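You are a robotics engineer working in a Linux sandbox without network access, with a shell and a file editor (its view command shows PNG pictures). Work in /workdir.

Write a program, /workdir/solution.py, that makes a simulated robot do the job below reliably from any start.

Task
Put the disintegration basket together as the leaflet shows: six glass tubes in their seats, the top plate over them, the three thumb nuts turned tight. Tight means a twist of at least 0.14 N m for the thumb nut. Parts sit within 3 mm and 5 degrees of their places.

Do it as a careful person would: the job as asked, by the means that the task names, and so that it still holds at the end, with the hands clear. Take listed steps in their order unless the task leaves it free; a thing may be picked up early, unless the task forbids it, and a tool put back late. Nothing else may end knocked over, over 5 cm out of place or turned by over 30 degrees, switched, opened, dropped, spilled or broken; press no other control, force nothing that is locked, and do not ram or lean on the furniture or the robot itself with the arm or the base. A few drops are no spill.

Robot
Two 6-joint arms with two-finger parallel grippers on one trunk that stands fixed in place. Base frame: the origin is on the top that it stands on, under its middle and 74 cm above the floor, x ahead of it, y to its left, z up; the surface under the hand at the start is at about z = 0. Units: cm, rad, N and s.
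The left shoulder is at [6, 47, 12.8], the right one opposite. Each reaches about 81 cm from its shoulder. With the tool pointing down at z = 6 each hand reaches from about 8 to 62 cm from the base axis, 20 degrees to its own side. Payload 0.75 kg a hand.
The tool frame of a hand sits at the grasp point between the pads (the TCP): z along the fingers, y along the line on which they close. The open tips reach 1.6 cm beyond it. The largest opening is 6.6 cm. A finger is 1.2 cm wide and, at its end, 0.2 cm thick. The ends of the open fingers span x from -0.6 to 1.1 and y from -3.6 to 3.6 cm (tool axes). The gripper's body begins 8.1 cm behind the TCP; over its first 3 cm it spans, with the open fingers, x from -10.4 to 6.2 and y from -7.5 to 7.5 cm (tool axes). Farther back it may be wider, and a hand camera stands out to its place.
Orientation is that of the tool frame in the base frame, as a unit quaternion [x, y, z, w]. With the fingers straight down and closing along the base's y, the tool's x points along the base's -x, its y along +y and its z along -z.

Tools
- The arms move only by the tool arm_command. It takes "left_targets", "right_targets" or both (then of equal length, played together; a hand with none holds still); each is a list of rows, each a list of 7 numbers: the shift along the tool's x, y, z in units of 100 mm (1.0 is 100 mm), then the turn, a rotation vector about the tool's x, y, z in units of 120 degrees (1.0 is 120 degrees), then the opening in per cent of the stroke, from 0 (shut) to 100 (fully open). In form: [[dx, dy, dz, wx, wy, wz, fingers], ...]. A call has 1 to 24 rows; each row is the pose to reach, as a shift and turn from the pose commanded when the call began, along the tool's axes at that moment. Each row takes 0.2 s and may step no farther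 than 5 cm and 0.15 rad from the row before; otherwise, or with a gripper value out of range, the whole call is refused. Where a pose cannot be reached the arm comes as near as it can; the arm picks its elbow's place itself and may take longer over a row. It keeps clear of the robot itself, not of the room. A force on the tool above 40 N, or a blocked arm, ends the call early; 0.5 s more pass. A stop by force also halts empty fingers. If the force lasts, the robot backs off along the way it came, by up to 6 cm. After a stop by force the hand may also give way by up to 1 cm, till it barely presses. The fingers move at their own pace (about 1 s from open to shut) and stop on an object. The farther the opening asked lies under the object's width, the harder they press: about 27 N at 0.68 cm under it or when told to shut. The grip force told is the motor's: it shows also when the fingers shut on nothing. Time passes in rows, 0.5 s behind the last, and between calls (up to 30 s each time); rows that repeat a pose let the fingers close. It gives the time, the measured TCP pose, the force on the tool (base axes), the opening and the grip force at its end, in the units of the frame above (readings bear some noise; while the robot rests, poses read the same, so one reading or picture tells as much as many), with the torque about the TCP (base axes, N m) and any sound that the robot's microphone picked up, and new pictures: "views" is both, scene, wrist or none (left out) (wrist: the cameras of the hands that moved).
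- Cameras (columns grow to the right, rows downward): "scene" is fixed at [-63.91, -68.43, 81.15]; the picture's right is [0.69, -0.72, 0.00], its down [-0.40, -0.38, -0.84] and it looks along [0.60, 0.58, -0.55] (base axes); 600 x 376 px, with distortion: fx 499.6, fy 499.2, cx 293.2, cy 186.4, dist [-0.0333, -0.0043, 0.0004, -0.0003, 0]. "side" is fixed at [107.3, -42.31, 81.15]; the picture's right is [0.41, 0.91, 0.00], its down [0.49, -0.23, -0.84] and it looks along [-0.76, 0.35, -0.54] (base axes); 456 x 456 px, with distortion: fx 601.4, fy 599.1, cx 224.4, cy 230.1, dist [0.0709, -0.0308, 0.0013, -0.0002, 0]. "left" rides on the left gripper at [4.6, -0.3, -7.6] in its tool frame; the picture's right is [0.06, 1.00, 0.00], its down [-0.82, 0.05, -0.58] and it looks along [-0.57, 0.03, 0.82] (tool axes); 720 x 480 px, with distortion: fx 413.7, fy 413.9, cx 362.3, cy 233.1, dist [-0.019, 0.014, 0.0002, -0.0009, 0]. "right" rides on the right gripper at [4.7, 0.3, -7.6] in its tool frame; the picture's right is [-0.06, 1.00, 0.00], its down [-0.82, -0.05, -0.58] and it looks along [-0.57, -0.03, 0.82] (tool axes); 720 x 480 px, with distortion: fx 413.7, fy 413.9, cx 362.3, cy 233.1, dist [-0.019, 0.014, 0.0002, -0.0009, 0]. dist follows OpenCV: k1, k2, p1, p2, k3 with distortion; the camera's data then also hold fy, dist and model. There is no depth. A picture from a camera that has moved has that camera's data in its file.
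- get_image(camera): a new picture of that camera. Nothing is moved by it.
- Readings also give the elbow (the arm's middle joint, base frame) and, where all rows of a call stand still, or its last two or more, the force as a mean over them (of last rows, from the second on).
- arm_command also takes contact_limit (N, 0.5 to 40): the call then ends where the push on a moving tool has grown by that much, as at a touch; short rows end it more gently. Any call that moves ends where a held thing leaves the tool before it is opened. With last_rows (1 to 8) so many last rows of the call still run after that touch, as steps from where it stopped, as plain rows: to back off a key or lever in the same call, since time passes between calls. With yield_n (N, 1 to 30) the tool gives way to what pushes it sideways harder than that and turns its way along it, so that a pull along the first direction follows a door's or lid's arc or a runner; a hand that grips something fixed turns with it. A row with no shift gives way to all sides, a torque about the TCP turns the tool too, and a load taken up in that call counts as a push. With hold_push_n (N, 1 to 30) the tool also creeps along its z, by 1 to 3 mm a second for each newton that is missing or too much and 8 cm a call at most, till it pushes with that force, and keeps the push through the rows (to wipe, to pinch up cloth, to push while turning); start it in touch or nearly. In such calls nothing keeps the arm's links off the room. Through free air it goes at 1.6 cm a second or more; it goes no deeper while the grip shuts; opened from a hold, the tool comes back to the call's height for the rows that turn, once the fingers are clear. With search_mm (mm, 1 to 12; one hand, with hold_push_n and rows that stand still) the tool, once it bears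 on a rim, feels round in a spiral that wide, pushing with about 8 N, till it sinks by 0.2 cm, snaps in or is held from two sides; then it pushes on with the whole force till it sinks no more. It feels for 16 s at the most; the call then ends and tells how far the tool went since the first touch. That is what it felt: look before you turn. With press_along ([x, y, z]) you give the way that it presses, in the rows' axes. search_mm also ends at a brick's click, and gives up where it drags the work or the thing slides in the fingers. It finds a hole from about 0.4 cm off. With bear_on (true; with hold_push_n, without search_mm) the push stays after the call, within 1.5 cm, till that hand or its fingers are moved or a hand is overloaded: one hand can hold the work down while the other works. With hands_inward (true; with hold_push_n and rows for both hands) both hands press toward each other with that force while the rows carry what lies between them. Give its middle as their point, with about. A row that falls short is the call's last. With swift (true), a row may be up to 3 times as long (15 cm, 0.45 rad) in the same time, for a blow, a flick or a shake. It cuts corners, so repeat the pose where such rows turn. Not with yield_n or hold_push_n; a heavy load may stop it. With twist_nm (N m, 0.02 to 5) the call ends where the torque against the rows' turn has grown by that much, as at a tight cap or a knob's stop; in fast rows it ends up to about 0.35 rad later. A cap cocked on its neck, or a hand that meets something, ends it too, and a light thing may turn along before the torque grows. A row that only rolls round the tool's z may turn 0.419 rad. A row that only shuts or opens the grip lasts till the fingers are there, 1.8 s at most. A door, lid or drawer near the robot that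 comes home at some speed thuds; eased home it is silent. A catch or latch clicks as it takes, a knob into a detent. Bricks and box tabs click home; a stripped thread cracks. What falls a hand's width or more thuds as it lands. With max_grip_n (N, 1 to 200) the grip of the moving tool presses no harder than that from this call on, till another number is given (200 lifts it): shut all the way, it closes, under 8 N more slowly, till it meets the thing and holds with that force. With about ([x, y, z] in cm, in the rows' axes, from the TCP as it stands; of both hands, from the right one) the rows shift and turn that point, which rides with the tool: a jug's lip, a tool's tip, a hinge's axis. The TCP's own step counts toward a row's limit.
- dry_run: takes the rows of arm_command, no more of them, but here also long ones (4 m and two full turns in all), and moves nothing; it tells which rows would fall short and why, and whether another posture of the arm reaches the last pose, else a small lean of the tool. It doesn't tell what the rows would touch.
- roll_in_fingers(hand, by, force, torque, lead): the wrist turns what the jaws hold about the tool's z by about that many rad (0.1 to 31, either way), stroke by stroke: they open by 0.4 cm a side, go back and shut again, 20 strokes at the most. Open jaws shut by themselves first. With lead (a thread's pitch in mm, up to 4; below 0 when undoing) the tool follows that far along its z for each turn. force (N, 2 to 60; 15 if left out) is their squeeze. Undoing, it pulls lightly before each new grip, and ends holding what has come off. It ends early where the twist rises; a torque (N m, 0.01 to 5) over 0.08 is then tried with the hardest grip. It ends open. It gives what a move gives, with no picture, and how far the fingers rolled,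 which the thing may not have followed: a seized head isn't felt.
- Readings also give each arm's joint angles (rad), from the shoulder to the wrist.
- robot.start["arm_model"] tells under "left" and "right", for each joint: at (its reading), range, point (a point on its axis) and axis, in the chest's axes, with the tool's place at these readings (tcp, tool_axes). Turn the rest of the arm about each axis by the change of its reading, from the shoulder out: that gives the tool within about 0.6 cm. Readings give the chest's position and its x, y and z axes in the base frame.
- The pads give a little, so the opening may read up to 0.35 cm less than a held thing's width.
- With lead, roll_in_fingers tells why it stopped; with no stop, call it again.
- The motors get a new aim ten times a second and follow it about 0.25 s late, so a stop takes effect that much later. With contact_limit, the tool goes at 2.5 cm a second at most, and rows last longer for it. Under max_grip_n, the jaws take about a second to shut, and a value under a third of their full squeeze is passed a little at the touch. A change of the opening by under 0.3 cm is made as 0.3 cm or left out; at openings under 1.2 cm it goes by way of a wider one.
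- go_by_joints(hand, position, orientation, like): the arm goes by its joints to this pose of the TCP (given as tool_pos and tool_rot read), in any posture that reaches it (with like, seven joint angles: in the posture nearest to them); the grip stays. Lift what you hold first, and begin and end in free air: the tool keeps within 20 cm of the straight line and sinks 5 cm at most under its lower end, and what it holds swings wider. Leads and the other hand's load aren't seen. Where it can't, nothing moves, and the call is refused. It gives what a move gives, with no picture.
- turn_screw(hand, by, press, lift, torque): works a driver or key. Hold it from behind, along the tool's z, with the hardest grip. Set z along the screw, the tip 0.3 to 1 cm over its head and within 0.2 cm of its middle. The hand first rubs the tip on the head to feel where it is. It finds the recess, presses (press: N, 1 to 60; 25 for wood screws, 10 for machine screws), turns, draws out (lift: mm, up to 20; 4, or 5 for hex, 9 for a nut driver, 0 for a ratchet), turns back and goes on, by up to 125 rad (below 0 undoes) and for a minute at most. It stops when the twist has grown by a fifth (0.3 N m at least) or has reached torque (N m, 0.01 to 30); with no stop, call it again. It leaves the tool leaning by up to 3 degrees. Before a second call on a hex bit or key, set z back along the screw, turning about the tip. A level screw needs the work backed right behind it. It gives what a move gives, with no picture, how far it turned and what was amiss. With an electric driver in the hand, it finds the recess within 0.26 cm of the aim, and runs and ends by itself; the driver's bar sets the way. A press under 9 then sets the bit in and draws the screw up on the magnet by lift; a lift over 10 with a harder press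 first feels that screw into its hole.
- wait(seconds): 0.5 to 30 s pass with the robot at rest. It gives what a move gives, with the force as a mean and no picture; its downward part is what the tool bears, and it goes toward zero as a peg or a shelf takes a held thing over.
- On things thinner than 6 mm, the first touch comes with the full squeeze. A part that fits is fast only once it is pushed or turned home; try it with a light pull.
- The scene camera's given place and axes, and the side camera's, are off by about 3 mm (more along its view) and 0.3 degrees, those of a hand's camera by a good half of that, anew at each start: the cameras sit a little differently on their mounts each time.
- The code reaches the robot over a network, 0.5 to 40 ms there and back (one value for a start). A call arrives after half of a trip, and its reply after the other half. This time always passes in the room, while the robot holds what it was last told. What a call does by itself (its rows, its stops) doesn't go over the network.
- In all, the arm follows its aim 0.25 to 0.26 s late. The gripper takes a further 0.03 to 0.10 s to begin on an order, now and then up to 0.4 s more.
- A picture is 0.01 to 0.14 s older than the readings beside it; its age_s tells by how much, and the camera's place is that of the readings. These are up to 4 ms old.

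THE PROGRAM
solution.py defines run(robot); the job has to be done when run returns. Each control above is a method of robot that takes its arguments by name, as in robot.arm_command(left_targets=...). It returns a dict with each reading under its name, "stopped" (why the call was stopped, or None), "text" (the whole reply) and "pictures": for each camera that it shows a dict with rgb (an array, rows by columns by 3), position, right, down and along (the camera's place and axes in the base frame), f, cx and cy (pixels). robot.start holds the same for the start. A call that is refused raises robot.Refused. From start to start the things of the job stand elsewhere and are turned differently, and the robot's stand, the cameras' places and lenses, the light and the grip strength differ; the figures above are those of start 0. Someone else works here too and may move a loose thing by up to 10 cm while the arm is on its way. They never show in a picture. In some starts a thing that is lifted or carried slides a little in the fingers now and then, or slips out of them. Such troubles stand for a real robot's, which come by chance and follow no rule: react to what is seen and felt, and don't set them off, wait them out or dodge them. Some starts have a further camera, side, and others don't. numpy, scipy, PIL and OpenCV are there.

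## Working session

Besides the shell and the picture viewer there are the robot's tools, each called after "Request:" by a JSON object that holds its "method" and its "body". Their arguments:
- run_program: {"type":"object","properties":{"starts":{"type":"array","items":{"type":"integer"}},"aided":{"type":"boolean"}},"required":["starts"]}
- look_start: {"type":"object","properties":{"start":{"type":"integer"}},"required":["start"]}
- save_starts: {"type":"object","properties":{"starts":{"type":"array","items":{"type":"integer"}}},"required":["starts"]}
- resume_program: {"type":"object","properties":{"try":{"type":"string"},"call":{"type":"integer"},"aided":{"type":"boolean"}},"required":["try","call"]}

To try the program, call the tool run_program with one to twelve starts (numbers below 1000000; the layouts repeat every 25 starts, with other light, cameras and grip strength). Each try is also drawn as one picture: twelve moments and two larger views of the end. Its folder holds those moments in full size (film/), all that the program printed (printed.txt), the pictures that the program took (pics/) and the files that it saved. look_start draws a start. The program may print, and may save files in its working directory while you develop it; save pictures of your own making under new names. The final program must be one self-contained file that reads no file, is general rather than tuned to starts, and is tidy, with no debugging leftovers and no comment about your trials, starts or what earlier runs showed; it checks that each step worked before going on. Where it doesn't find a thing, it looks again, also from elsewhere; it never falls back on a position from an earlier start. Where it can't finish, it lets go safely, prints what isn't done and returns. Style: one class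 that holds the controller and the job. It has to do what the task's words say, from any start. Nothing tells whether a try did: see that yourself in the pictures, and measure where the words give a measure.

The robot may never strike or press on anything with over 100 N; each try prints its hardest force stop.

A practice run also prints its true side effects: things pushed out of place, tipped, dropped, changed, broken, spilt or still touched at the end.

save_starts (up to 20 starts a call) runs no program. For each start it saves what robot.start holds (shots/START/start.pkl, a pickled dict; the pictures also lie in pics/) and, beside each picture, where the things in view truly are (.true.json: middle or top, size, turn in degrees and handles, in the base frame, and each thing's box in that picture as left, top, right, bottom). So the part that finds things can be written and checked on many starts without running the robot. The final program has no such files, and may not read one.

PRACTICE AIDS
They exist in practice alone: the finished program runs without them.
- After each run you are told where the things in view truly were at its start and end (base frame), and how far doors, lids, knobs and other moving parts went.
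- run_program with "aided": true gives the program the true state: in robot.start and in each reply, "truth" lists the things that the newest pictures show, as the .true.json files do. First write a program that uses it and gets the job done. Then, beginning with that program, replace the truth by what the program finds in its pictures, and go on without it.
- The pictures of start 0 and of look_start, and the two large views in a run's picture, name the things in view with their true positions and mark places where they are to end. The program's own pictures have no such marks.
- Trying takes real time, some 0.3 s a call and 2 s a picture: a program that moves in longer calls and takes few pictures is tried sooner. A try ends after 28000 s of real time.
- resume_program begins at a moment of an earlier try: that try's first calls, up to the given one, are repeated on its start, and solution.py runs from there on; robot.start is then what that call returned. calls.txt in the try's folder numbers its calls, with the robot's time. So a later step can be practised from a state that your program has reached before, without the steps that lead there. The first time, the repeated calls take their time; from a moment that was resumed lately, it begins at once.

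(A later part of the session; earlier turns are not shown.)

```bash
cd /workdir; cat src/p5*.py
```

```text
# ------------------------------------------------------------------------------------ the job

CLEAR_Z = 9.3
UNEXPLORED = [block(pose(), (-12, -44, 0), (38, 44, 10))]
SURVEY = ((20, 3, 0), (26, 13, 0), (29, 25, 0), (27, 38, 0), (18, 24, 1.4), (15, 33, 0), (2, 32, 0), (0, 21, 0), (12, 14, 0))
SLACK = {'tube': (0.02, 0.02, 0.001, 0.3, 0.3, 0.1), 'nut': (0.01, 0.01, 0.001, 0.3, 0.3, 0.03),
         'plate': (0.05, 0.05, 0.2, 1, 1, 0.3), 'basket': (0.003, 0.003, 0.2, 1, 1, 0.2)}


def other_hand(hand):
    return HANDS[1 - HANDS.index(hand)]


class Trouble(Exception):
    """A step did not work and has to be tried afresh."""


class BasketJob:
    """The controller of both arms, and the job."""

    def __init__(self, robot):
        self.robot = robot
        start = robot.start
        self.arms = {}
        for hand in HANDS:
            chain = make_chain(start['arm_model'][hand], np.array(start['chest position']))
            seen = make_view(start['pictures'][hand] if hand in start['pictures']
                             else robot.get_image(camera=hand)['pictures'][hand])
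            self.arms[hand] = Record(
                chain=chain, q=chain.at.copy(), bias=np.zeros(6), fingers=STROKE, load=None, in_step=False,
                given_mount=inv(chain.tool) @ seen.pose, offsets=np.zeros(6), mount_error=np.zeros(6), tip_seen=None)
        self.note(start)
        for arm in self.arms.values():
            arm.aim = arm.q - SAG * gravity_load(arm.chain, arm.q)
        self.random = np.random.default_rng(0)
        self.basket, self.setbacks = None, 0
        self.parts, self.boards, self.blanks = [], [], []
        self.leaflet = leaflet_solids(flat_pose(30, 0, 0), 64)
        self.unexplored = UNEXPLORED

    # ------------------------------------------------------------------------------ the arms

    def note(self, reply):
        """Take the readings of a reply."""
        for hand, arm in self.arms.items():
            q = np.array(reply[hand + '_joint angles'])[JOINTS]
            T, axes, points = forward(arm.chain, q)
            J = jacobian(T, axes, points)[3:]
            arm.q = q + J.T @ np.linalg.solve(J @ J.T + 100 * np.eye(3), reply[hand + '_tool_pos'] - T[:3, 3])
            arm.opening = reply[hand + '_opening']
            arm.force = np.array(reply[hand + '_contact_force'])
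            arm.twist = -T[:3, 2] @ reply[hand + '_ft_torque']
        return reply

    def tool(self, hand, q=None):
        """The calibrated pose of the tool."""
        arm = self.arms[hand]
        return forward(arm.chain, (arm.q if q is None else q) + arm.offsets)[0]

    def mount(self, hand):
        """The calibrated pose of the hand's camera in the tool frame."""
        arm = self.arms[hand]
        return arm.given_mount @ nudge(arm.mount_error)

    def shoulder(self, hand):
        return self.arms[hand].chain.points[1]

    def outward(self, hand, point):
        """The heading from the arm's shoulder to the point."""
        return heading(np.asarray(point)[:2] - self.shoulder(hand)[:2])

    def nearer_hand(self, point):
        return min(HANDS, key=lambda hand: norm((point - self.shoulder(hand))[:2]))

    def solve(self, hand, T, seed=None, spare=0.1):
        """Joint readings at which the tool has the pose T, with spare angle to limits and stretched joints, or None."""
        arm = self.arms[hand]
        q = posture(arm.chain, T) if seed is None else inverse(arm.chain, T, seed + arm.offsets)
        if q is None:
            return None
        q = q - arm.offsets
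        low = np.maximum(arm.chain.limits[:, 0], (-9, -9, 0.2, -2.3, 0.2, -9))
        high = np.minimum(arm.chain.limits[:, 1], (9, 9, 9, 2.3, 9, 9))
        return q if (q > low + spare).all() and (q < high - spare).all() else None

    def line(self, hand, goal, step=1.0, start=None):
        """Joint readings along the straight way to goal, or None where the arm cannot follow it."""
        q = self.arms[hand].q if start is None else start
        begin = self.tool(hand, q)
        way = difference(goal, begin)
        count = int(max(norm(way[3:]) / step, norm(way[:3]) / 0.1)) + 1
        path = []
        for k in range(1, count + 1):
            ahead = self.solve(hand, blend(begin, goal, k / count), q, 0.0)
            if ahead is None or np.abs(ahead - q).max() > 0.6:
                return None
            path.append(q := ahead)
        return path

    def sweep(self, hand, start, goal, step=3.0):
        """Joint readings along the straight way in joint space."""
        coarse = [self.tool(hand, start + s * (goal - start)) for s in np.linspace(0, 1, 7)]
        ways = np.array([difference(b, a) for a, b in zip(coarse, coarse[1:])])
        count = int(6 * max(norm(ways[:, 3:], axis=1).max() / step, norm(ways[:, :3], axis=1).max() / 0.125)) + 1
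        return [start + (goal - start) * k / count for k in range(1, count + 1)]

    def resting_aim(self, hand, q):
        """The motors' aim that holds the arm at q with no friction at work."""
        arm = self.arms[hand]
        return q + arm.bias - SAG * gravity_load(arm.chain, q)

    def follow(self, hand, path, learn=True, **options):
        """Drive through a list of joint readings, leading each joint by its sag and friction."""
        arm = self.arms[hand]
        aims, q, aim = [], arm.q, arm.aim
        sense = np.zeros(6)
        for ahead in path:
            moving = np.abs(ahead - q) > 0.0007
            sense = np.where(moving, np.sign(ahead - q), sense)
            aim = np.where(sense != 0, self.resting_aim(hand, ahead) + sense * DEAD_BAND, aim)
            aims.append(aim)
            q = np.where(moving, ahead, q)
        self.send(hand, aims + [aim], **options)
        if learn:
            arm.bias = np.clip(arm.bias + np.where(sense != 0, 0.6 * np.clip(path[-1] - arm.q, -0.03, 0.03), 0), -0.05, 0.05)

    def send(self, hand, aims, **options):
        """Send motor aims as rows of arm_command."""
        arm = self.arms[hand]
        begin = last = forward(arm.chain, arm.aim)[0]
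        steps = []
        for aim in aims:
            goal = forward(arm.chain, aim)[0]
            way = difference(goal, last)
            count = int(max(norm(way[3:]) / 4.8, norm(way[:3]) / 0.145)) + 1
            steps += [blend(last, goal, k / count) for k in range(1, count + 1)]
            last = goal
        arm.aim = aims[-1]
        for first in range(0, len(steps), 24):
            moves = [inv(begin) @ T for T in steps[first:first + 24]]
            self.command(hand, [(M, arm.fingers) for M in moves], **options)
            begin = begin @ moves[-1]

    def command(self, hand, moves, **options):
        """One call of arm_command; each move is a pose in the tool frame and an opening."""
        arm = self.arms[hand]
        rows = [[*map(float, np.r_[M[:3, 3] / 10, turn_vector(M[:3, :3]) / np.radians(120), 100 * width / STROKE])]
                for M, width in moves]
        try:
            stopped = self.note(self.robot.arm_command(**{hand + '_targets': rows}, **options))['stopped']
        except self.robot.Refused as refusal:
            stopped = str(refusal)
        if stopped:
            arm.aim, arm.in_step = arm.q.copy(), False
            raise Trouble(stopped)

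    def jump(self, hand, q):
        """Go by joints to these readings; this also makes the motors' aim known exactly."""
        arm = self.arms[hand]
        aim = q - SAG * gravity_load(arm.chain, q) + np.sign(q - arm.q) * DEAD_BAND
        T = forward(arm.chain, aim)[0]
        try:
            reply = self.note(self.robot.go_by_joints(
                hand=hand, position=T[:3, 3].tolist(), orientation=Rotation.from_matrix(T[:3, :3]).as_quat().tolist(),
                like=np.insert(aim, 2, 0.0).tolist()))
        except self.robot.Refused:
            return
        arm.in_step = not reply['stopped']
        arm.aim, arm.bias = aim if arm.in_step else arm.q.copy(), np.zeros(6)

    def move(self, hand, goal, step=1.0, **options):
        """Move the tool straight to a pose."""
        path = self.line(hand, goal, step)
        if path is None:
            raise Trouble('a pose is out of reach')
        self.follow(hand, path, **options)

    def settle(self, hand, goal, within=0.05, point=(0, 0, 0), height=0.15, tries=7):
        """Move to a pose and correct until the given point of the tool lies close to its place."""
        for _ in range(tries):
            now = self.tool(hand)
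            miss = apply(goal, point) - apply(now, point)
            if norm(miss[:2]) < within and abs(miss[2]) < height and norm(difference(goal, now)[:3]) < 0.015:
                break
            self.move(hand, goal)
            within *= 1.1

    def steady(self, hand, q):
        """Work against the slow creep of an arm that is to stay in the posture q."""
        arm = self.arms[hand]
        if norm(difference(self.tool(hand, q), self.tool(hand))[3:]) > 0.12:
            self.send(hand, [arm.aim + 0.7 * (q - arm.q)])

    def joint_steps(self, hand, goal, point):
        """The steps of waist, shoulder, wrist and roll that bring a point of the tool, and its heading, to those of goal.

        Also gives how far the step of each joint takes the point.
        """
        arm = self.arms[hand]
        T, axes, points = forward(arm.chain, arm.q + arm.offsets)
        J = jacobian(T @ pose(None, point), axes, points)[2:] * (1, 1, 0, 0, 1, 1)
        steps = np.linalg.lstsq(J, difference(goal @ pose(None, point), T @ pose(None, point))[2:])[0]
        return steps, (J[1:] * steps).T

    def sink(self, hand, goal, point, depth):
        """Lower a point of the tool through its place in goal and on by depth; gives how far below that place it got.

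        The point is lined up first. Then the shoulder alone moves, since each joint that moves adds scatter.
        """
        arm = self.arms[hand]
        eased = False
        for attempt in range(14):
            steps, ways = self.joint_steps(hand, goal, point)
            if norm(ways[0] + ways[4]) > 0.04 + 0.02 * eased + 0.005 * attempt or abs(steps[5] - steps[0]) > 0.008:
                self.follow(hand, [arm.q + steps * (1, 0, 0, 0, 1, 1)])
                eased = False
            elif eased:
                break
            else:
                self.send(hand, [np.where(SHOULDER_JOINT, arm.aim, self.resting_aim(hand, arm.q))] * 2)
                eased = True
        level, angle = apply(goal, point)[2], arm.q[1] + steps[1]
        for down in np.arange(0.3, depth + 0.5, 0.25):
            lower = np.where(SHOULDER_JOINT, angle - down * steps[1] / ways[1, 2], arm.q)
            self.send(hand, [np.where(SHOULDER_JOINT, self.resting_aim(hand, lower) + DEAD_BAND, arm.aim)] * 2)
            sunk = level - apply(self.tool(hand), point)[2]
            if sunk > depth - 0.1 or down - sunk > 0.45:
                break
        return sunk

    def grip(self, hand, width, **options):
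        """Set the fingers to a width, with the arm at ease so that it does not creep; gives the opening reached."""
        arm = self.arms[hand]
        self.send(hand, [self.resting_aim(hand, arm.q)])
        arm.fingers = float(np.clip(width, 0, STROKE))
        self.command(hand, [(np.eye(4), arm.fingers)] * 3, **options)
        return arm.opening

    def roll(self, hand, angle, width, pace=0.41, rest=0, **options):
        """Set the fingers to a width, then turn the tool about its own z by the last joint alone."""
        arm = self.arms[hand]
        turns = np.linspace(0, angle, int(np.ceil(abs(angle) / pace)) + 1)
        seed = arm.aim + np.eye(6)[5] * angle * (arm.chain.axes[5] @ arm.chain.tool[:3, 2])
        arm.aim = inverse(arm.chain, forward(arm.chain, arm.aim)[0] @ flat_pose(0, 0, 0, angle), seed)
        arm.fingers = width
        self.command(hand, [(flat_pose(0, 0, 0, part), width) for part in [*turns] + [angle] * rest], **options)

    # ------------------------------------------------------------------------- keeping clear

    def fixtures(self):
        """What stands on the table other than the parts."""
        bases = [flat_pose(*self.shoulder(hand)[:2], 0) for hand in HANDS]
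        return MAST + self.leaflet + [cylinder(base, *size) for base in bases for size in ((11.0, 0, 2.5), (7.5, 0, 16))]

    def things(self, skip=None):
        """The solids of all that stands on the table, but for the part skip and what the hands hold."""
        left_out = [skip] + [arm.load for arm in self.arms.values()]
        parts = [part for part in self.parts if not any(part is other for other in left_out)]
        return self.fixtures() + self.boards + [solid for part in parts for solid in part_solids(part)]

    def obstacles(self, hand, skip=None):
        """The solids that this hand has to keep clear of."""
        other = self.arms[other_hand(hand)]
        return [TABLE] + self.unexplored + self.things(skip) + arm_solids(other.chain, other.q + other.offsets, other.opening)

    def skin(self, hand, opening=None):
        """The points of the hand and of its load, in tool axes, with the room that each needs."""
        arm = self.arms[hand]
        points = hand_points(max(arm.opening, arm.fingers) if opening is None else opening)
        if arm.load is None:
            return points
        carried = apply(arm.load.held, PART_SKIN[arm.load.kind])
        return np.vstack([points, np.c_[carried, np.full(len(carried), 0.4)]])

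    def room(self, hand, postures, skin, solids):
        """The least spare room that hand and forearm have in these postures."""
        arm = self.arms[hand]
        points, needs = [], []
        for q in postures:
            T, _, joints = forward(arm.chain, q + arm.offsets)
            points += [apply(T, skin[:, :3]), np.linspace(joints[2], joints[4], 8)]
            needs += [skin[:, 3], np.full(8, 5.0)]
        return (distances(np.vstack(points), solids) - np.concatenate(needs)).min()

    def route(self, hand, goal):
        """A clear way to the posture goal as a list of joint readings, or None.

        It leads over the tops of all parts where it can, since one may have been moved since it was seen.
        """
        start = self.arms[hand].q
        skin, solids = self.skin(hand), self.obstacles(hand)
        ends = [min(0.5, self.room(hand, [q], skin, solids) - 0.1) for q in (start, goal)]
        far = norm(difference(self.tool(hand, goal), self.tool(hand)) * (6, 6, 6, 1, 1, 0)) > 4
        first, last = (far * max(0, CLEAR_Z + 0.7 - apply(self.tool(hand, q), skin[:, :3])[:, 2].min()) for q in (start, goal))

        def raised(q, height):
            T = self.tool(hand, q)
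            inward = polar(self.outward(hand, T[:3, 3]), -1.0)
            tries = (self.solve(hand, shifted(T, height * (Z + back * inward)), q) for back in (0, 0.4, 0.8))
            return next((found for found in tries if found is not None), None) if height else q

        def detours():
            for more in (0, 3, 7, 12):
                yield [raised(start, first + more), raised(goal, last + more)]
            for height in (0, 4, 8):
                yield from ([raised(start, height)], [raised(goal, height)], [raised(start, height), raised(goal, height)])
            home = self.home(hand)
            yield from ([raised(start, a), home, raised(goal, b)] for a in (first + 2, 0) for b in (last + 2, 0))
            for aside in np.random.default_rng(self.setbacks).normal(0, (0.3, 0.2, 0.2, 0.4, 0.2, 0.8), (30, 6)):
                middle = (start + goal + home) / 3 + aside
                yield [raised(start, 5), self.solve(hand, self.tool(hand, middle), middle), raised(goal, 5)]

        for vias in detours():
            if any(via is None for via in vias):
                continue
            stops = [start, *(via for via in vias if via is not start and via is not goal), goal]
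            legs = list(zip(stops, stops[1:]))
            needs = [min([0.5] + ends[:1] * (a is start) + ends[1:] * (b is goal)) for a, b in legs]
            if all(self.room(hand, self.sweep(hand, a, b, 1.5), skin, solids) >= need for (a, b), need in zip(legs, needs)):
                return [q for a, b in legs for q in self.sweep(hand, a, b) + [b]][:-1]
        return None

    def travel(self, hand, goal, opening=None):
        """Go to a posture round all that is known to stand in the way."""
        arm = self.arms[hand]
        if opening is not None:
            arm.fingers = opening
        path = None if goal is None else self.route(hand, goal)
        if path is None:
            raise Trouble('there is no clear way for the arm')
        self.follow(hand, path)
        if not arm.in_step and self.room(hand, [goal], self.skin(hand), self.obstacles(hand)) > 1.0:
            self.jump(hand, goal)

    def home(self, hand):
        """The posture in which the arm waits, high over its own side."""
        shoulder = self.shoulder(hand)
        way = -np.sign(shoulder[1]) * 0.75
        return self.solve(hand, pose(downward(way), (*(shoulder + polar(way, 19))[:2], 27)))

    def park(self, hand):
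        if np.abs(self.arms[hand].q - self.home(hand)).max() > 0.15:
            self.travel(hand, self.home(hand))

    def effort(self, hand, q):
        """How far the posture is from the present one and from easy ones."""
        return (0.3 * norm(q - self.arms[hand].q) + 0.3 * abs(q[3]) + 0.15 * abs(q[5])
                + 3 * max(0.6 - q[2], 0) + 3 * max(0.7 - q[4], 0))
```

```bash
cd /workdir; cat src/p6*.py
```

```text
    # -------------------------------------------------------------------------------- looking

    def look(self, hand):
        """A new picture of the hand's camera, with the calibrated pose of the camera."""
        arm = self.arms[hand]
        view = make_view(self.robot.get_image(camera=hand)['pictures'][hand])
        q = inverse(arm.chain, view.pose @ inv(arm.given_mount), arm.q)
        if q is not None:
            arm.q = q
        view.hand, view.q, view.opening = hand, arm.q.copy(), arm.opening
        return self.place_view(view)

    def place_view(self, view):
        view.mount = self.mount(view.hand)
        view.tool = self.tool(view.hand, view.q)
        view.pose = view.tool @ view.mount
        return view

    def viewpoint(self, hand, target, distance, yaw, pitch=0.0, angle=0.42):
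        """The tool pose that shows target at this distance, angle away from the tool's z."""
        R = downward(yaw, pitch)
        sight = R @ (-np.sin(angle), 0, np.cos(angle))
        return pose(R, np.asarray(target) - distance * sight - R @ self.mount(hand)[:3, 3])

    def observe(self, hand, target, distance, swing=0.0, pitch=0.0, angle=0.42, opening=STROKE):
        """Take a picture of target from as near to the wished viewpoint as there is room; None if there is none."""
        arm = self.arms[hand]
        opening = None if arm.load else opening
        skin, solids = self.skin(hand, opening), self.obstacles(hand)
        changes = itertools.product((0, 0.5, -0.5, 1.0, -1.0, 1.6, -1.6, 2.4, -2.4), (0, -0.2, 0.2, -0.4, 0.4, -0.65), (0, 3, 7))
        for turned, tipped, farther in sorted(changes, key=lambda c: abs(c[0]) + 2 * abs(c[1]) + 0.25 * c[2]):
            yaw = self.outward(hand, target) + swing + turned
            q = self.solve(hand, self.viewpoint(hand, target, distance + farther, yaw, pitch + tipped, angle), spare=0.15)
            if q is not None and self.room(hand, [q], skin, solids) > 0.7:
                self.travel(hand, q, opening)
                return self.look(hand)
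        return None

    # --------------------------------------------------------------------------- calibration

    def calibrate(self):
        """Calibrate both arms on pictures of the frame, again if it has moved meanwhile."""
        for hand in HANDS:
            self.travel(hand, self.home(hand), STROKE)
        for attempt in range(3):
            sightings = []
            for hand in HANDS:
                sightings += self.sight_frame(hand, sightings, 0.25 * attempt)
                self.park(hand)
            place, misfit = self.adjust_arms(sightings)
            if misfit < 1.3:
                break
        self.basket = Record(kind='basket', pose=place, filled=set(), capped=False, nuts=set(), tight=set())

    def sight_frame(self, hand, earlier, swing):
        """Fitted pictures of the frame from all round."""
        side = np.sign(self.shoulder(hand)[1])
        views, sightings = [], []
        guess = earlier[-1].pose if earlier else None
        for spot in ((20, 0, 1), (20, 8 * side, 1), (20, -8 * side, 1), (12, 0, 1), (28, 0, 1)):
            view = self.observe(hand, spot if guess is None else guess[:3, 3], 30, swing, 0.1)
            fit = view and find_disc(view, 'frame', (2, -24, 40, 24))
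            if fit:
                break
        else:
            raise Trouble('the basket frame was not found')
        guess = fit.pose if guess is None else guess
        for turned, pitch, distance in ((0, 0, 23), (1.2, 0, 22), (0.6, -0.35, 24), (0, 0.3, 21), (-0.6, -0.35, 24),
                                        (-1.3, 0, 22), (0, -0.45, 27), (None, 0, 0)):
            if fit:
                thirds = round(wrap(heading(guess[:3, 0]) - heading(fit.pose[:3, 0])) / (2 * np.pi / 3))
                fit = fit_model([view], fit.pose @ flat_pose(0, 0, 0, thirds * 2 * np.pi / 3), frame_edges, (2, 2))
                spread = inv(fit.information) + np.diag([0.0015] * 3 + [0.03] * 3) ** 2
                sightings.append(Record(hand=hand, q=view.q, pose=fit.pose, seen=inv(view.pose) @ fit.pose,
                                        weight=np.linalg.cholesky(inv(spread)).T))
                views.append(view)
            if turned is not None:
                centre = sightings[-1].pose[:3, 3] * (1, 1, 0) + Z
                view = self.observe(hand, centre, distance, side * turned + swing, pitch, 0.45)
                fit = view and find_disc(view, 'frame', around(centre, 9))
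        self.arms[hand].tip_seen = see_fingertips(views)
        return sightings

    def adjust_arms(self, sightings):
        """Find each arm's joint offsets and camera mount that make all sightings agree; gives the frame's pose."""
        guess = sightings[-1].pose
        spread = np.array([0.04, 0.015, 0.015, 0.06, 0.03, 0.05] + [0.003] * 3 + [0.15] * 3)

        def place(x):
            return flat_pose(guess[0, 3] + x[24], guess[1, 3] + x[25], 0, heading(guess[:3, 0]) + x[26])

        def misfit(x):
            out = []
            for k, (hand, arm) in enumerate(self.arms.items()):
                errors = x[12 * k:12 * k + 12]
                mount = arm.given_mount @ nudge(errors[6:])
                for s in sightings:
                    if s.hand == hand:
                        seen = forward(arm.chain, s.q + errors[:6])[0] @ mount @ s.seen
                        out.append(s.weight @ difference(inv(seen) @ place(x), np.eye(4)))
                out.append(errors / spread)
                if arm.tip_seen is not None:
                    out.append((apply(mount, arm.tip_seen) - (PAD_X, 0, TIP)) / 0.01)
            return np.concatenate(out)

        scale = np.r_[spread, spread, 1, 1, 0.05]
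        x = least_squares(misfit, np.zeros(27), x_scale=scale, max_nfev=5).x
        result = least_squares(misfit, x, x_scale=scale, loss='soft_l1', f_scale=2.0, max_nfev=5)
        for k, arm in enumerate(self.arms.values()):
            arm.offsets, arm.mount_error = result.x[12 * k:12 * k + 6], result.x[12 * k + 6:12 * k + 12]
        return place(result.x), np.sqrt(np.mean(result.fun ** 2))


    # ------------------------------------------------------------------- where the parts are

    def surface(self, point):
        """The spot under the point on the table or on a holder."""
        return np.array([*point[:2], BOARD_TOP * (distances(np.array([(*point[:2], 0.4)]), self.boards)[0] < 0)])

    def stood_up(self, T):
        """The pose set level on its surface if it is nearly so."""
        return pose(align(T[:3, 2], Z) @ T[:3, :3], self.surface(T[:3, 3])) if T[2, 2] > 0.993 else T

    def loose(self, kind):
        return [part for part in self.parts if part.kind == kind]

    def forget(self, part):
        self.parts = [other for other in self.parts if other is not part]

    def survey(self):
        """Look over the whole table and list the loose parts anew."""
        self.unexplored, self.parts, views = UNEXPLORED, [], []
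        for hand in HANDS:
            self.park(hand)
        for hand in HANDS:
            side, off = np.sign(self.shoulder(hand)[1]), self.random.uniform(-2, 2, 3) * (1, 1, 0) * bool(self.boards)
            views += [view for x, y, swing in SURVEY if (view := self.observe(hand, off + (x, y * side, 2), 32, swing * side, 0.15))]
            self.park(hand)
        foot = find_leaflet(views)
        self.leaflet = self.leaflet if foot is None else leaflet_solids(foot, LEAFLET_WIDTH + 5)
        self.boards = find_holders(views)
        self.parts = [self.basket]
        if self.setbacks:
            self.find_basket()
        discs = [cylinder(self.basket.pose, DISC_R, 0, 13)]
        for view in views if not self.basket.capped else ():
            fit = find_disc(view, 'plate', around(on_level(view, view.centre, 1)[0], 13), 0.5)
            if fit and distances(fit.pose[None, :3, 3], discs)[0] > 2:
                self.parts.append(Record(kind='plate', pose=fit.pose))
                discs.append(cylinder(fit.pose, DISC_R, -1, 10))
                break
        if len(self.basket.filled) < 6:
            self.parts += [Record(kind='tube', pose=self.stood_up(T)) for T in find_tubes(views, TABLE_AREA, self.fixtures() + discs)]
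        taken = self.fixtures() + discs + [solid for tube in self.loose('tube') for solid in part_solids(tube)]
        spots = [(merit - 0.1 * sum(norm(spot[:2] - blank[:2]) < 1.5 for blank in self.blanks), spot)
                 for spot, merit in nut_candidates(views, TABLE_AREA)
                 if distances(np.array([spot + 1.4 * Z]), taken + [peg for peg in self.boards if peg[15]])[0] > 0.8]
        for merit, spot in sorted(spots, key=lambda pair: -pair[0])[:3 - len(self.basket.nuts)]:
            self.parts.append(Record(kind='nut', pose=pose(None, self.surface(spot)), merit=merit, expected=None))
        self.unexplored = []

    def find_basket(self):
        """Find the basket afresh, and see which of its seats and studs are taken."""
        basket, views = self.basket, []
        centre = basket.pose[:3, 3] + 4 * Z
        hand = self.nearer_hand(centre)
        for swing in (0, 0.9, -0.9):
            view = self.observe(hand, centre, 30, swing, 0.1)
            for reach, step, yaws in ((2.0, 0.1, range(-30, 31, 5)), (11, 0.2, range(-60, 61, 5))) if view and not views else ():
                fit = locate(view, [basket.pose @ flat_pose(0, 0, 0, yaw) for yaw in np.radians(yaws)], model_of(basket),
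                             square_grid(reach, step), SLACK['basket'])
                if fit.score > 0.6:
                    basket.pose, views = fit.pose, [view]
                    break
        if not views:
            raise Trouble('the basket was not found')
        views = [view for swing in (0.5, -0.8) if (view := self.observe(hand, basket.pose[:3, 3] + 6 * Z, 22, swing, 0.2))] or views
        self.relocate(basket, views[-1])
        if basket.capped:
            for stud in {0, 1, 2} - basket.tight:
                seen = {nut_on_stud(view, basket, stud) for view in views} - {None}
                if seen:
                    basket.nuts = basket.nuts | {stud} if any(seen) else basket.nuts - {stud}
        else:
            basket.filled = {seat for seat in range(6) if np.mean([tube_in_seat(view, basket, seat) for view in views]) > 0.55}
        self.park(hand)

    def relocate(self, part, view, reach=1.2):
        """Measure a part's place afresh; it has to be near where it was. A flat view cannot tell how far off a nut is."""
        load = self.arms[view.hand].load
        yaws = (0, 0.08, -0.08) if part.kind in ('basket', 'plate') else (0,)
        shifts, sight = square_grid(reach, 0.08), unit((view.pose - part.pose)[:3, 3])
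        if part.kind == 'nut' and sight[2] < 0.6:
            shifts = shifts @ align(Z, sight).T
        fit = locate(beside(view, load) if load else view, [part.pose @ flat_pose(0, 0, 0, yaw) for yaw in yaws],
                     model_of(part), shifts, SLACK[part.kind])
        if fit.score < 0.5 or fit.count < 30:
            raise Trouble(f'the {part.kind} is not where it was')
        part.pose = fit.pose
        return fit

    def see_load(self, view):
        """Measure how the part lies in the fingers; it may have slid along their pads."""
        arm = self.arms[view.hand]
        load = arm.load
        if abs(arm.opening - load.width) > 0.25:
            raise Trouble(f'the {load.kind} has slipped out')
        slack = {'tube': (0.05, 0.05, 0.001, 0.3, 0.3, 0.1), 'nut': (0.01, 0.01, 0.001, 0.3, 0.3, 0.02), 'plate': FREE}[load.kind]
        across, along = square_grid(0.32, 0.04) @ view.tool[:3, :3].T, square_grid(1.0, 0.08) @ view.tool[:3, [0, 2, 1]].T
        tilted = [view.tool @ pose(turn(tilt * Y), 1.2 * Z) @ pose(None, -1.2 * Z) @ load.held for tilt in np.arange(-0.3, 0.31, 0.03)]
        fit = locate(view, [view.tool @ load.held], model_of(load), across, slack)
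        for shifts, enough in ((across, 0.8), (along, 0.62)):
            if fit.score < enough:
                slid = locate(view, tilted, model_of(load), shifts, slack)
                fit = slid if slid.score > fit.score + 0.1 else fit
        if fit.score < 0.45:
            raise Trouble(f'the {load.kind} is not seen in the fingers')
        load.held = inv(view.tool) @ fit.pose
        return fit
```

```bash
cd /workdir; cat src/p7*.py
```

```text
    # ------------------------------------------------------------------------------ handling

    def ranked(self, hand, options, least=0.0, skip=None):
        """The options (tool pose, way back from it, opening, cost) for which the hand has reach and room, the best first."""
        solids, found = self.obstacles(hand, skip), []
        for option in options:
            postures = [self.solve(hand, shifted(option.pose, share * option.back)) for share in (0, 0.5, 1)]
            if any(q is None for q in postures):
                continue
            room = self.room(hand, postures, hand_points(option.opening), solids)
            if room >= least:
                cost = option.cost + self.effort(hand, postures[0]) - 5 * min(room, 0.5)
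                cost += self.random.normal(0, 0.15 * min(self.setbacks, 4))
                found.append(Record(**{**vars(option), 'hand': hand, 'q': postures[0], 'hover': postures[2], 'cost': cost}))
        return sorted(found, key=lambda option: option.cost)

    def best(self, hand, options, least=0.0):
        """The best option that the hand can get to."""
        for option in self.ranked(hand, options, least)[:6]:
            if self.route(hand, option.hover) is not None:
                return option
        raise Trouble('there is no room for the hand')

    def grips_from_above(self, hand, top, depth, openings, across=PAD_X):
        """The grips on a standing thing for which there is room: upright ones, or else slanting ones."""
        for pitches in ((0,), (0.25, -0.25), (0.5, -0.5)):
            grips = self.ranked(hand, [grip for pitch in pitches for grip in upright_grips(top, depth, ALL_ROUND, openings, across, pitch)])
            if grips:
                break
        return grips

    def reach_for(self, part, grip):
        """Bring the open fingers round a part, guided by the camera; gives the last picture on the way."""
        hand, planned, relative = grip.hand, grip.pose, inv(part.pose) @ grip.pose
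        self.travel(hand, grip.hover, grip.opening)
        for _ in range(3):
            view, before = self.look(hand), grip.pose
            self.relocate(part, view)
            grip.pose = part.pose @ relative
            if norm((grip.pose - planned)[:2, 3]) > 0.3 and not self.ranked(hand, [grip], -0.15):
                raise Trouble('there is no room for the hand')
            self.settle(hand, shifted(grip.pose, 0.8 * grip.back), 0.12, height=0.3)
            if norm(difference(grip.pose, before)[3:]) < 0.6:
                break
        self.move(hand, shifted(grip.pose, 0.2 * grip.back), 0.7)
        self.settle(hand, grip.pose, 0.08, (0, 0, TIP), 0.1)
        return view

    def take(self, part, grip):
        """Grip a part and lift it clear."""
        hand, arm = grip.hand, self.arms[grip.hand]
        view = self.reach_for(part, grip)
        slack = np.maximum(SLACK[part.kind], (0, 0, 0, 0, 0, 0.3))
        part.pose = fit_model([view, self.look(hand)], part.pose, model_of(part), (6, 4, 3, 2, 2), slack).pose
        if abs(self.grip(hand, 0) - GRIPPED[part.kind]) > 0.3:
            raise Trouble(f'the fingers missed the {part.kind}')
        arm.load, part.width, part.held = part, arm.opening, inv(self.tool(hand)) @ part.pose
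        part.up = getattr(grip, 'up', Z)
        self.move(hand, shifted(self.tool(hand), 3 * Z), 0.5)
        self.see_load(self.look(hand))

    def let_go(self, hand, wider=0.8, back=4.0):
        """Open the fingers a little and draw them straight back."""
        arm = self.arms[hand]
        if arm.load:
            arm.load.pose, arm.load = self.tool(hand) @ arm.load.held, None
        self.grip(hand, arm.opening + wider)
        self.move(hand, self.tool(hand) @ pose(None, -back * Z), 0.8)

    def free_spots(self, hand, margin):
        """Bare spots of the table within easy reach, the nearest to the hand first."""
        spots = grid_points(TABLE_AREA, 2.5).reshape(-1, 3).astype(float)
        spots = spots[(spots[:, 0] > -2) & (spots[:, 0] < 34) & (np.abs(spots[:, 1]) < 42)]
        radii = norm((spots - self.shoulder(hand))[:, :2], axis=1)
        solids = self.things() + [cylinder(self.basket.pose, DISC_R + 4, 0, 9)]
        free = np.min([distances(spots + z * Z, solids) for z in (0.4, 3)], axis=0)
        worth = np.minimum(free, margin + 3) - 0.08 * norm((spots - self.tool(hand)[:3, 3])[:, :2], axis=1)
        worth -= 0.3 * np.maximum(27 - radii, 0)
        return [spots[k] for k in np.argsort(-worth) if free[k] > margin and 20 < radii[k] < 46]

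    def set_down(self, hand):
        """Put the part in the hand down on a free spot, with the side up that it was gripped for."""
        load = self.arms[hand].load

        def tool_pose(spot, yaw):
            R = self.tool(hand)[:3, :3]
            R = align(R @ load.held[:3, :3] @ load.up, Z) @ R
            R = turn((yaw - heading(R[:, 1])) * Z) @ R
            points = apply(pose(R) @ load.held, PART_SKIN[load.kind])
            return pose(R, spot - (*points.mean(0)[:2], points[:, 2].min()))

        def choice(spot, yaw, cost):
            """A part that is left lying is best taken again if it lies across the arm."""
            T = tool_pose(spot, yaw)
            cost += 3 * abs((T @ load.held)[:3, 2] @ polar(self.outward(hand, spot)))
            return Record(pose=T, back=3 * Z, opening=load.width + 1, cost=cost, spot=spot, yaw=yaw)

        lying = load.kind == 'tube' and abs(load.up[2]) < 0.9
        spots = self.free_spots(hand, DISC_R + 1.5 if load.kind == 'plate' or lying else 3.0)
        for first in range(0, len(spots), 12):
            options = [choice(spot, yaw, 0.03 * k) for k, spot in enumerate(spots[first:first + 12]) for yaw in ALL_ROUND]
            with suppress(Trouble):
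                option = self.best(hand, options, -0.1)
                break
        else:
            raise Trouble('there is no free spot on the table')
        self.travel(hand, option.hover)
        with suppress(Trouble):
            self.see_load(self.look(hand))
        goal = tool_pose(option.spot, option.yaw)
        self.settle(hand, shifted(goal, 0.8 * Z), 0.3, height=0.2)
        self.move(hand, shifted(goal, -0.15 * Z), 0.2, learn=False)
        self.let_go(hand, 1.0)
        load.pose = self.stood_up(load.pose)

    def turn_upright(self, hand, part):
        """Give a part a quarter turn toward upright; where there is no room for that, lay it down in a better place."""
        try:
            grip = self.best(hand, righting_grips(part, True))
        except Trouble:
            grip = self.best(hand, righting_grips(part, False))
        self.take(part, grip)
        self.set_down(hand)

    def mate(self, hand, places, clear, entry, rest):
        """Lower the part in the hand into its place on the basket; gives the place that was chosen.

        Over a place, the part moves freely at the height clear, meets the basket at entry, and comes to rest at rest.
        """
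        load, basket = self.arms[hand].load, self.basket

        def goal(place, height, off=0.0):
            return shifted(basket.pose @ place.offset, height * Z + off) @ inv(load.held)

        def measure():
            view = self.look(hand)
            self.see_load(view)
            self.relocate(basket, view)

        def seen_in_place():
            measure()
            miss = difference(self.tool(hand) @ load.held, goal(place, rest) @ load.held)
            return norm(miss[:2]) < 0.12 and norm(miss[3:5]) < 0.2 and miss[5] < 0.4

        place = self.best(hand, [Record(**vars(place), pose=goal(place, 0), back=(clear + 1.5) * Z, opening=load.width + 0.7)
                                 for place in places], -0.2)
        self.travel(hand, place.hover)
        measure()
        self.settle(hand, goal(place, clear), 0.12, load.held[:3, 3], 0.2)
        for attempt in range(5 if load.kind == 'nut' else 12):
            self.settle(hand, goal(place, entry + 0.5), 0.2, load.held[:3, 3])
            measure()
            off = polar(2.4 * attempt, 0.05 * np.sqrt(max(attempt - 2, 0)))
            sunk = self.sink(hand, goal(place, entry, off), load.held[:3, 3], entry - rest)
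            if sunk > max(0.25, entry - rest - 0.35) and (load.kind == 'plate' or seen_in_place()):
                self.let_go(hand, 0.7, 5.5)
                return place
            self.move(hand, shifted(self.tool(hand), (goal(place, entry + 0.5) - self.tool(hand))[2, 3] * Z))
        self.move(hand, goal(place, clear + 1))
        raise Trouble(f'the {load.kind} does not go into its place')

    def basket_grip(self, goals):
        """A grip with which the basket can be moved to one of these poses, the first that there is room for, and that pose.

        It is held by the plate's stem if that is on, or else by a post.
        """
        basket = self.basket
        if basket.capped:
            grips = upright_grips(shifted(basket.pose, (SHOULDER + STEM_TOP) * Z), 2.2, ALL_ROUND, [2.8], 0.1)
        else:
            grips = [grip for a in POST_ANGLES for depth in ([0.75] if basket.filled else [3.5]) for grip in upright_grips(
                basket.pose @ flat_pose(*polar(a, POST_RING, POST_TOP), a), depth, np.pi / 2 + np.radians([0, 25, 155, 180, 205, 335]), [2.4])]
        grips = sorted((grip for hand in HANDS for grip in self.ranked(hand, grips)), key=lambda grip: grip.cost)
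        for goal, grip in itertools.product(goals, grips):
            path = self.line(grip.hand, goal @ inv(basket.pose) @ grip.pose, start=grip.q)
            if (path and abs(path[-1][5]) < 2.8 and self.room(grip.hand, path, hand_points(2.8), self.obstacles(grip.hand, basket)) > 0.3
                    and self.route(grip.hand, grip.hover) is not None):
                return grip, goal
        raise Trouble('there is no room to move the basket')

    def shift_basket(self, goals):
        """Move the basket to one of these poses on the table; only the bare frame is lifted for that."""
        basket = self.basket
        for hand in HANDS:
            self.park(hand)
        grip, goal = self.basket_grip(goals)
        hand, motion, lift = grip.hand, goal @ inv(basket.pose), 0.5 * Z * (not basket.filled)
        self.reach_for(basket, grip)
        if self.grip(hand, 0) < 0.2:
            raise Trouble('the fingers missed the basket')
        held = inv(self.tool(hand)) @ basket.pose
        end = motion @ self.tool(hand)
        try:
            self.move(hand, shifted(self.tool(hand), lift), 0.3)
            self.move(hand, shifted(end, lift), 0.7)
            self.move(hand, end, 0.2, learn=False)
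        finally:
            T = self.tool(hand) @ held
            basket.pose = flat_pose(*T[:2, 3], basket.pose[2, 3], heading(T[:3, 0]))
        self.let_go(hand, 1.2, 5.0)
        self.park(hand)
        self.find_basket()
```

```bash
cd /workdir; cat src/p8*.py
```

```text
    # ----------------------------------------------------------------------------- the steps

    def reach_excess(self, spot):
        """How far the spot lies outside the zone in which both arms work with ease."""
        return max(13.5 - spot[0], *(norm((spot - self.shoulder(hand))[:2]) - 50 for hand in HANDS))

    def centre_basket(self):
        """Bring the basket to where both arms reach all of it."""
        basket = self.basket
        here, solids, goals = basket.pose[:3, 3], self.things(basket), []
        spots = [np.array([x, y, here[2]]) for x in np.arange(15, 25) for y in np.arange(-4, 4.1, 0.5)]
        for spot in sorted(spots, key=lambda p: max(self.reach_excess(p), 0) + 0.1 * norm(p - here) + 0.15 * abs(p[0] - 18)):
            way = [shifted(basket.pose, share * (spot - here)) for share in np.linspace(0, 1, 9)]
            rooms = [distances(apply(T, PART_SKIN['basket']), solids).min() for T in way]
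            if rooms[-1] > 1.2 and min(rooms) >= min(rooms[0] - 0.1, 0.6):
                goals.append(way[-1])
        self.shift_basket(goals[:8])

    def insert_tube(self, tube, grip):
        """Take a standing tube to a free seat."""
        hand, basket = grip.hand, self.basket
        self.park(other_hand(hand))
        self.take(tube, grip)
        closing = heading(tube.held[1, :3])
        places = [Record(seat=k, offset=flat_pose(*polar(a, SEAT_RING, SEAT_FLOOR), a - closing + half + aside),
                         cost=-0.3 * norm((seat_pose(basket, k)[:3, 3] - self.shoulder(hand))[:2]))
                  for k, a in enumerate(SEAT_ANGLES) if k not in basket.filled
                  for half in (0, np.pi) for aside in (0, 0.1, -0.1, 0.2, -0.2)]
        place = self.mate(hand, places, 9.4, FRAME_TOP - SEAT_FLOOR, 0)
        self.forget(tube)
        basket.filled.add(place.seat)
        view = self.look(hand)
        self.relocate(basket, view)
        if tube_in_seat(view, basket, place.seat) < 0.5:
            basket.filled.remove(place.seat)
            raise Trouble('a tube does not stand in its seat')

    def stand_tube(self, tube):
        """Look closely at a lying tube and stand it on the table."""
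        middle = apply(tube.pose, TUBE_L / 2 * Z)
        hand = self.nearer_hand(middle)
        self.park(other_hand(hand))
        side = np.sign(self.shoulder(hand)[1])
        views = [view for swing, pitch in ((0, 0.1), (0.6, -0.45)) if (view := self.observe(hand, middle, 20, swing * side, pitch))]
        if views:
            self.relocate(tube, views[0])
            tube.pose = fit_model(views, tube.pose, tube_edges, (9, 6, 4, 3), (0.15, 0.15, 0.001, 1, 1, 1)).pose
        self.turn_upright(hand, tube)
        if abs(tube.pose[2, 2]) > 0.9:
            tube.pose = pose(None, self.surface(apply(tube.pose, TUBE_L / 2 * Z)))

    def standing_grips(self, tube):
        return self.grips_from_above(self.nearer_hand(tube.pose[:3, 3]), tube.pose @ pose(None, TUBE_L * Z), 1.5, (3.9, 3.3))

    def next_tube(self):
        tubes = self.loose('tube')
        lying = [tube for tube in tubes if tube.pose[2, 2] < 0.9]
        on_frame = [tube for tube in lying if distances(tube_axis(tube.pose), part_solids(self.basket)).min() < TUBE_R + 0.3]
        standing = [(grip, tube) for tube in tubes if tube.pose[2, 2] >= 0.9 for grip in self.standing_grips(tube)[:1]]
        if on_frame:
            self.stand_tube(on_frame[0])
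        elif self.reach_excess(self.basket.pose[:3, 3]) > 1.5:
            self.centre_basket()
        elif standing:
            grip, tube = min(standing, key=lambda pair: pair[0].cost)
            self.insert_tube(tube, grip)
        elif lying:
            self.stand_tube(lying[self.random.integers(len(lying))])
        else:
            raise Trouble('a tube was not found')

    def put_plate_on(self):
        if not self.loose('plate'):
            raise Trouble('the top plate was not found')
        plate = self.loose('plate')[0]
        hand = self.nearer_hand(plate.pose[:3, 3])
        self.park(other_hand(hand))
        grips = self.grips_from_above(hand, plate.pose @ pose(None, STEM_TOP * Z), 2.2, [3.2])
        self.take(plate, self.best(hand, grips))
        self.mate(hand, [Record(offset=flat_pose(0, 0, SHOULDER, a), cost=0) for a in POST_ANGLES - np.pi / 2], 2.3, POST_TOP - SHOULDER, 0)
        self.forget(plate)
        self.basket.capped = True
        self.relocate(self.basket, self.look(hand))

    def next_nut(self):
        """Look closely at a nut; put it on a stud if it is upright, or else give it a quarter turn."""
        if not self.loose('nut'):
            raise Trouble('a nut was not found')
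        nut = max(self.loose('nut'), key=lambda nut: nut.merit)
        spot = self.surface(apply(nut.pose, 0.8 * Z))
        hand = self.nearer_hand(spot)
        self.park(other_hand(hand))
        side, views, fit = -np.sign(self.shoulder(hand)[1]), [], None
        for swing, pitch in ((0, 0), (1.3, 0), (-0.6, -0.4)):
            if view := self.observe(hand, spot + 0.6 * Z, 16, swing * side, pitch, 0.35):
                views.append(view)
                fit = fit_nut(views, spot, nut.expected)
                if fit and fit.pose[2, 2] > 0.9 and fit.score > 0.88:
                    break
        if fit is None:
            self.blanks.append(spot)
            return self.forget(nut)
        nut.pose, nut.merit = fit.pose, 9
        if nut.pose[2, 2] > 0.9:
            return self.put_nut_on(hand, nut)
        self.turn_upright(hand, nut)
        nut.expected = nut.pose[:3, 2]

    def put_nut_on(self, hand, nut):
        basket = self.basket
        grips = self.grips_from_above(hand, nut.pose @ pose(None, NUT_H * Z), 0.9, (3.4, 2.8), 0.2)
        self.take(nut, self.best(hand, grips))
        facing = heading(-nut.held[0, :3])
        place = self.mate(hand, [
            Record(stud=k, offset=flat_pose(*polar(a, POST_RING, TUBE_TOP), a + np.pi + aside - facing), cost=abs(aside))
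            for k, a in enumerate(POST_ANGLES) if k not in basket.nuts for aside in (0, 0.5, -0.5)], 1.7, POST_TOP - TUBE_TOP, 0.45)
        self.forget(nut)
        basket.nuts.add(place.stud)
        view = self.look(hand)
        self.relocate(basket, view)
        if not nut_on_stud(view, basket, place.stud):
            raise Trouble('a nut does not sit on its stud')

    def fork_plan(self, stud, place):
        """The roomiest way to work on this nut with the basket standing at place, or None.

        One hand turns the nut. The basket would spin along, so the other hand makes a fork round a second stud.
        """
        basket, plans = Record(pose=place), []
        nut = stud_pose(basket, stud)[:3, 3]
        solids = [TABLE] + self.things(self.basket)
        for hand in HANDS:
            helper, arm = other_hand(hand), self.arms[hand]
            rolls = [self.solve(hand, over_nut(basket, stud, roll)) for roll in np.linspace(-SWING, SWING, 5)]
            above = self.solve(hand, shifted(over_nut(basket, stud), 3.5 * Z))
            if any(q is None for q in rolls + [above]) or abs(rolls[0][5] - rolls[-1][5]) > np.pi:
                continue
            waiting = arm_solids(arm.chain, rolls[-1] + arm.offsets, NUT_OPENING)
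            for second, tilt, aside in itertools.product({0, 1, 2} - {stud}, (1.12, 1.0), np.linspace(-0.36, 0.36, 7)):
                post = stud_pose(basket, second)[:3, 3]
                way = heading(nut - post) + aside
                fork = pose(downward(way, -tilt), post + polar(way, 0.4, 0.95)) @ pose(None, (-PAD_X, 0, -1.15))
                path = [self.solve(helper, fork @ pose(None, -back * Z)) for back in (0, 2.2, 4.4)]
                if any(q is None for q in path) or (room := self.room(helper, path, hand_points(3.4), solids + waiting)) < 0.3:
                    continue
                forking = arm_solids(self.arms[helper].chain, path[0] + self.arms[helper].offsets, 2.2)
                room = min(room, self.room(hand, rolls, hand_points(NUT_OPENING), solids + forking), 10 * min(q[4] - 0.35 for q in path))
                plans.append(Record(hand=hand, above=above, place=place, second=second, post=post, fork=fork, path=path, room=room,
                                    merit=min(room, 2.0) - abs(aside)))
        return max((plan for plan in plans if plan.room > 0), key=lambda plan: plan.merit, default=None)

    def see_nut(self, hand, stud):
        """Measure the nut under the fingers, and the basket's turn about it; gives the nut's height over the plate."""
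        basket, view = self.basket, self.look(hand)
        seated = stud_pose(basket, stud)
        fit = locate(view, [shifted(seated, height * Z) for height in (0.05, 0.4)], nut_edges,
                     square_grid(1.5, 0.05), (0.01, 0.01, 0.001, 0.3, 0.3, 0.3))
        if fit.score < 0.7:
            raise Trouble('a nut is not seen on its stud')
        poses = [flat_pose(*fit.pose[:2, 3], seated[2, 3], yaw) @ shifted(basket.pose, -seated[:3, 3])
                 for yaw in np.radians(np.arange(-30, 31, 2))]
        basket.pose = max(poses, key=lambda T: slide_model([view], T, model_of(basket), square_grid(0.16, 0.08)).max())
        return (fit.pose - seated)[2, 3]

    def tighten(self, stud):
        """Screw a nut down and twist it tight, while the other hand keeps the basket from spinning."""
        basket = self.basket
        plan = self.fork_plan(stud, basket.pose)
        if plan is None or plan.room < 1.5:
            plans = [(plan.merit - 0.2 * abs(yaw), plan.place) for yaw in np.radians(np.arange(-170, 171, 10))
                     if (plan := self.fork_plan(stud, basket.pose @ flat_pose(0, 0, 0, yaw)))]
            if not plans or self.reach_excess(basket.pose[:3, 3]) > 2.5:
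                return self.centre_basket()
            self.shift_basket([place for _, place in sorted(plans, key=lambda pair: -pair[0])])
            plan = self.fork_plan(stud, basket.pose)
            if plan is None:
                raise Trouble('there is no room for both hands')
        hand, helper = plan.hand, other_hand(plan.hand)
        self.park(helper)
        self.travel(hand, plan.above, NUT_OPENING)
        for lift in (1.8, 0):
            self.see_nut(hand, stud)
            self.settle(hand, shifted(over_nut(basket, stud), lift * Z), 0.12, (0, 0, TIP), 0.12)
        self.travel(helper, plan.path[-1], 3.4)
        self.settle(helper, plan.fork @ pose(None, -3.3 * Z), 0.15, (0, 0, TIP))
        self.settle(helper, plan.fork, 0.1, (0, 0, TIP), 0.1)
        self.grip(helper, 2 * (NUT_R if plan.second in basket.nuts else STUD_R) + 0.25)
        self.screw(hand, stud, plan)
        basket.tight.add(stud)
        for arm in (helper, hand):
            self.let_go(arm, 1.0, 4.5)
            self.park(arm)
        self.find_basket()

    def stroke(self, hand, angle, twist):
        """Grip the nut, turn it and let it go; gives 'stopped' if the twist grew by so much, or else 'hard' or 'easy'."""
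        arm = self.arms[hand]
        try:
            self.roll(hand, angle, 0, 0.27, 2, twist_nm=twist)
        except Trouble as stop:
            self.grip(hand, NUT_OPENING)
            if 'torque' not in str(stop) and 'left the tool' not in str(stop):
                raise
            return 'stopped' if 'torque' in str(stop) else 'hard'
        easy = arm.twist < 0.125 and abs(arm.opening - GRIPPED['nut']) < 0.25
        self.roll(hand, -angle, NUT_OPENING)
        return 'easy' if easy else 'hard'

    def screw(self, hand, stud, plan):
        """Turn the nut until it is down and has twice stopped the hand by its twist.

        The fingers draw the basket along, so they return to their first place as far as the nut allows.
        """
        basket, arm = self.basket, self.arms[hand]
        height = self.see_nut(hand, stud)
        start, felt, hard, stops = over_nut(basket, stud), 'easy', 0, 0
        for _ in range(30):
            if norm(stud_pose(basket, plan.second)[:2, 3] - plan.post[:2]) > 1.2:
                raise Trouble('the basket has slipped out of the fork')
            self.steady(other_hand(hand), plan.path[0])
            nut = apply(inv(start), stud_pose(basket, stud)[:3, 3])[:2]
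            self.settle(hand, start @ flat_pose(*(nut - np.clip(nut, (0.05, -0.25), (0.4, 0.25))), 0), 0.12, (0, 0, TIP), 0.12)
            self.send(hand, [self.resting_aim(hand, arm.q)])
            angle = 2 * SWING if felt == 'easy' and height > 0.13 else 0.9
            for _ in range(3):
                felt = self.stroke(hand, angle, np.clip(0.23 - 0.015 * hard, 0.16, 0.2))
                if felt != 'easy':
                    break
            height = self.see_nut(hand, stud)
            hard, stops = hard + (felt != 'easy'), stops + (felt == 'stopped' and height < 0.25)
            if stops == 2:
                return
            if hard > 10:
                break
        raise Trouble('a nut does not come tight')

    def next_step(self):
        basket = self.basket
        if len(basket.filled) < 6:
            self.next_tube()
        elif not basket.capped:
            self.put_plate_on()
        elif basket.nuts - basket.tight:
            self.tighten(min(basket.nuts - basket.tight))
        elif len(basket.nuts) < 3:
            self.next_nut()

    def recover(self):
        """Put down what the hands hold, and take them out of the way."""
        for hand, arm in self.arms.items():
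            if arm.load and abs(arm.opening - arm.load.width) < 0.25:
                with suppress(Trouble):
                    self.move(hand, shifted(self.tool(hand), 1.5 * Z))
                with suppress(Trouble):
                    self.set_down(hand)
            if arm.load and abs(arm.opening - arm.load.width) < 0.25:
                height = apply(self.tool(hand) @ arm.load.held, PART_SKIN[arm.load.kind])[:, 2].min()
                with suppress(Trouble):
                    self.move(hand, shifted(self.tool(hand), -height * Z), 0.5, contact_limit=10)
            with suppress(Trouble):
                if arm.load or self.room(hand, [arm.q], self.skin(hand), self.obstacles(hand)) < 0.5:
                    self.let_go(hand)
        for hand in HANDS:
            with suppress(Trouble):
                self.park(hand)

    def left_to_do(self):
        """How many of each kind of step are still open."""
        basket = self.basket or Record(filled=(), capped=False, nuts=(), tight=())
        return {'tubes to seat': 6 - len(basket.filled), 'top plate to put on': 1 - basket.capped,
                'nuts to put on': 3 - len(basket.nuts), 'nuts to tighten': 3 - len(basket.tight)}

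    def assemble(self):
        """Work step by step, and look over the table anew after each setback."""
        fewest, surveyed = sum(self.left_to_do().values()), False
        for _ in range(80):
            try:
                if self.basket is None:
                    self.calibrate()
                if not surveyed:
                    self.survey()
                    surveyed = True
                self.next_step()
            except (Trouble, ValueError) as trouble:
                print('Looking again:', trouble)
                self.setbacks, surveyed = self.setbacks + 1, False
                self.recover()
            if (still := sum(self.left_to_do().values())) < fewest:
                fewest, self.setbacks = still, 0
            if (surveyed and not still) or self.setbacks > 9:
                break
        undone = [f'{count} {what}' for what, count in self.left_to_do().items() if count]
        print('Not done: ' + ', '.join(undone) if undone else 'The basket is put together.')


def run(robot):
    BasketJob(robot).assemble()
```

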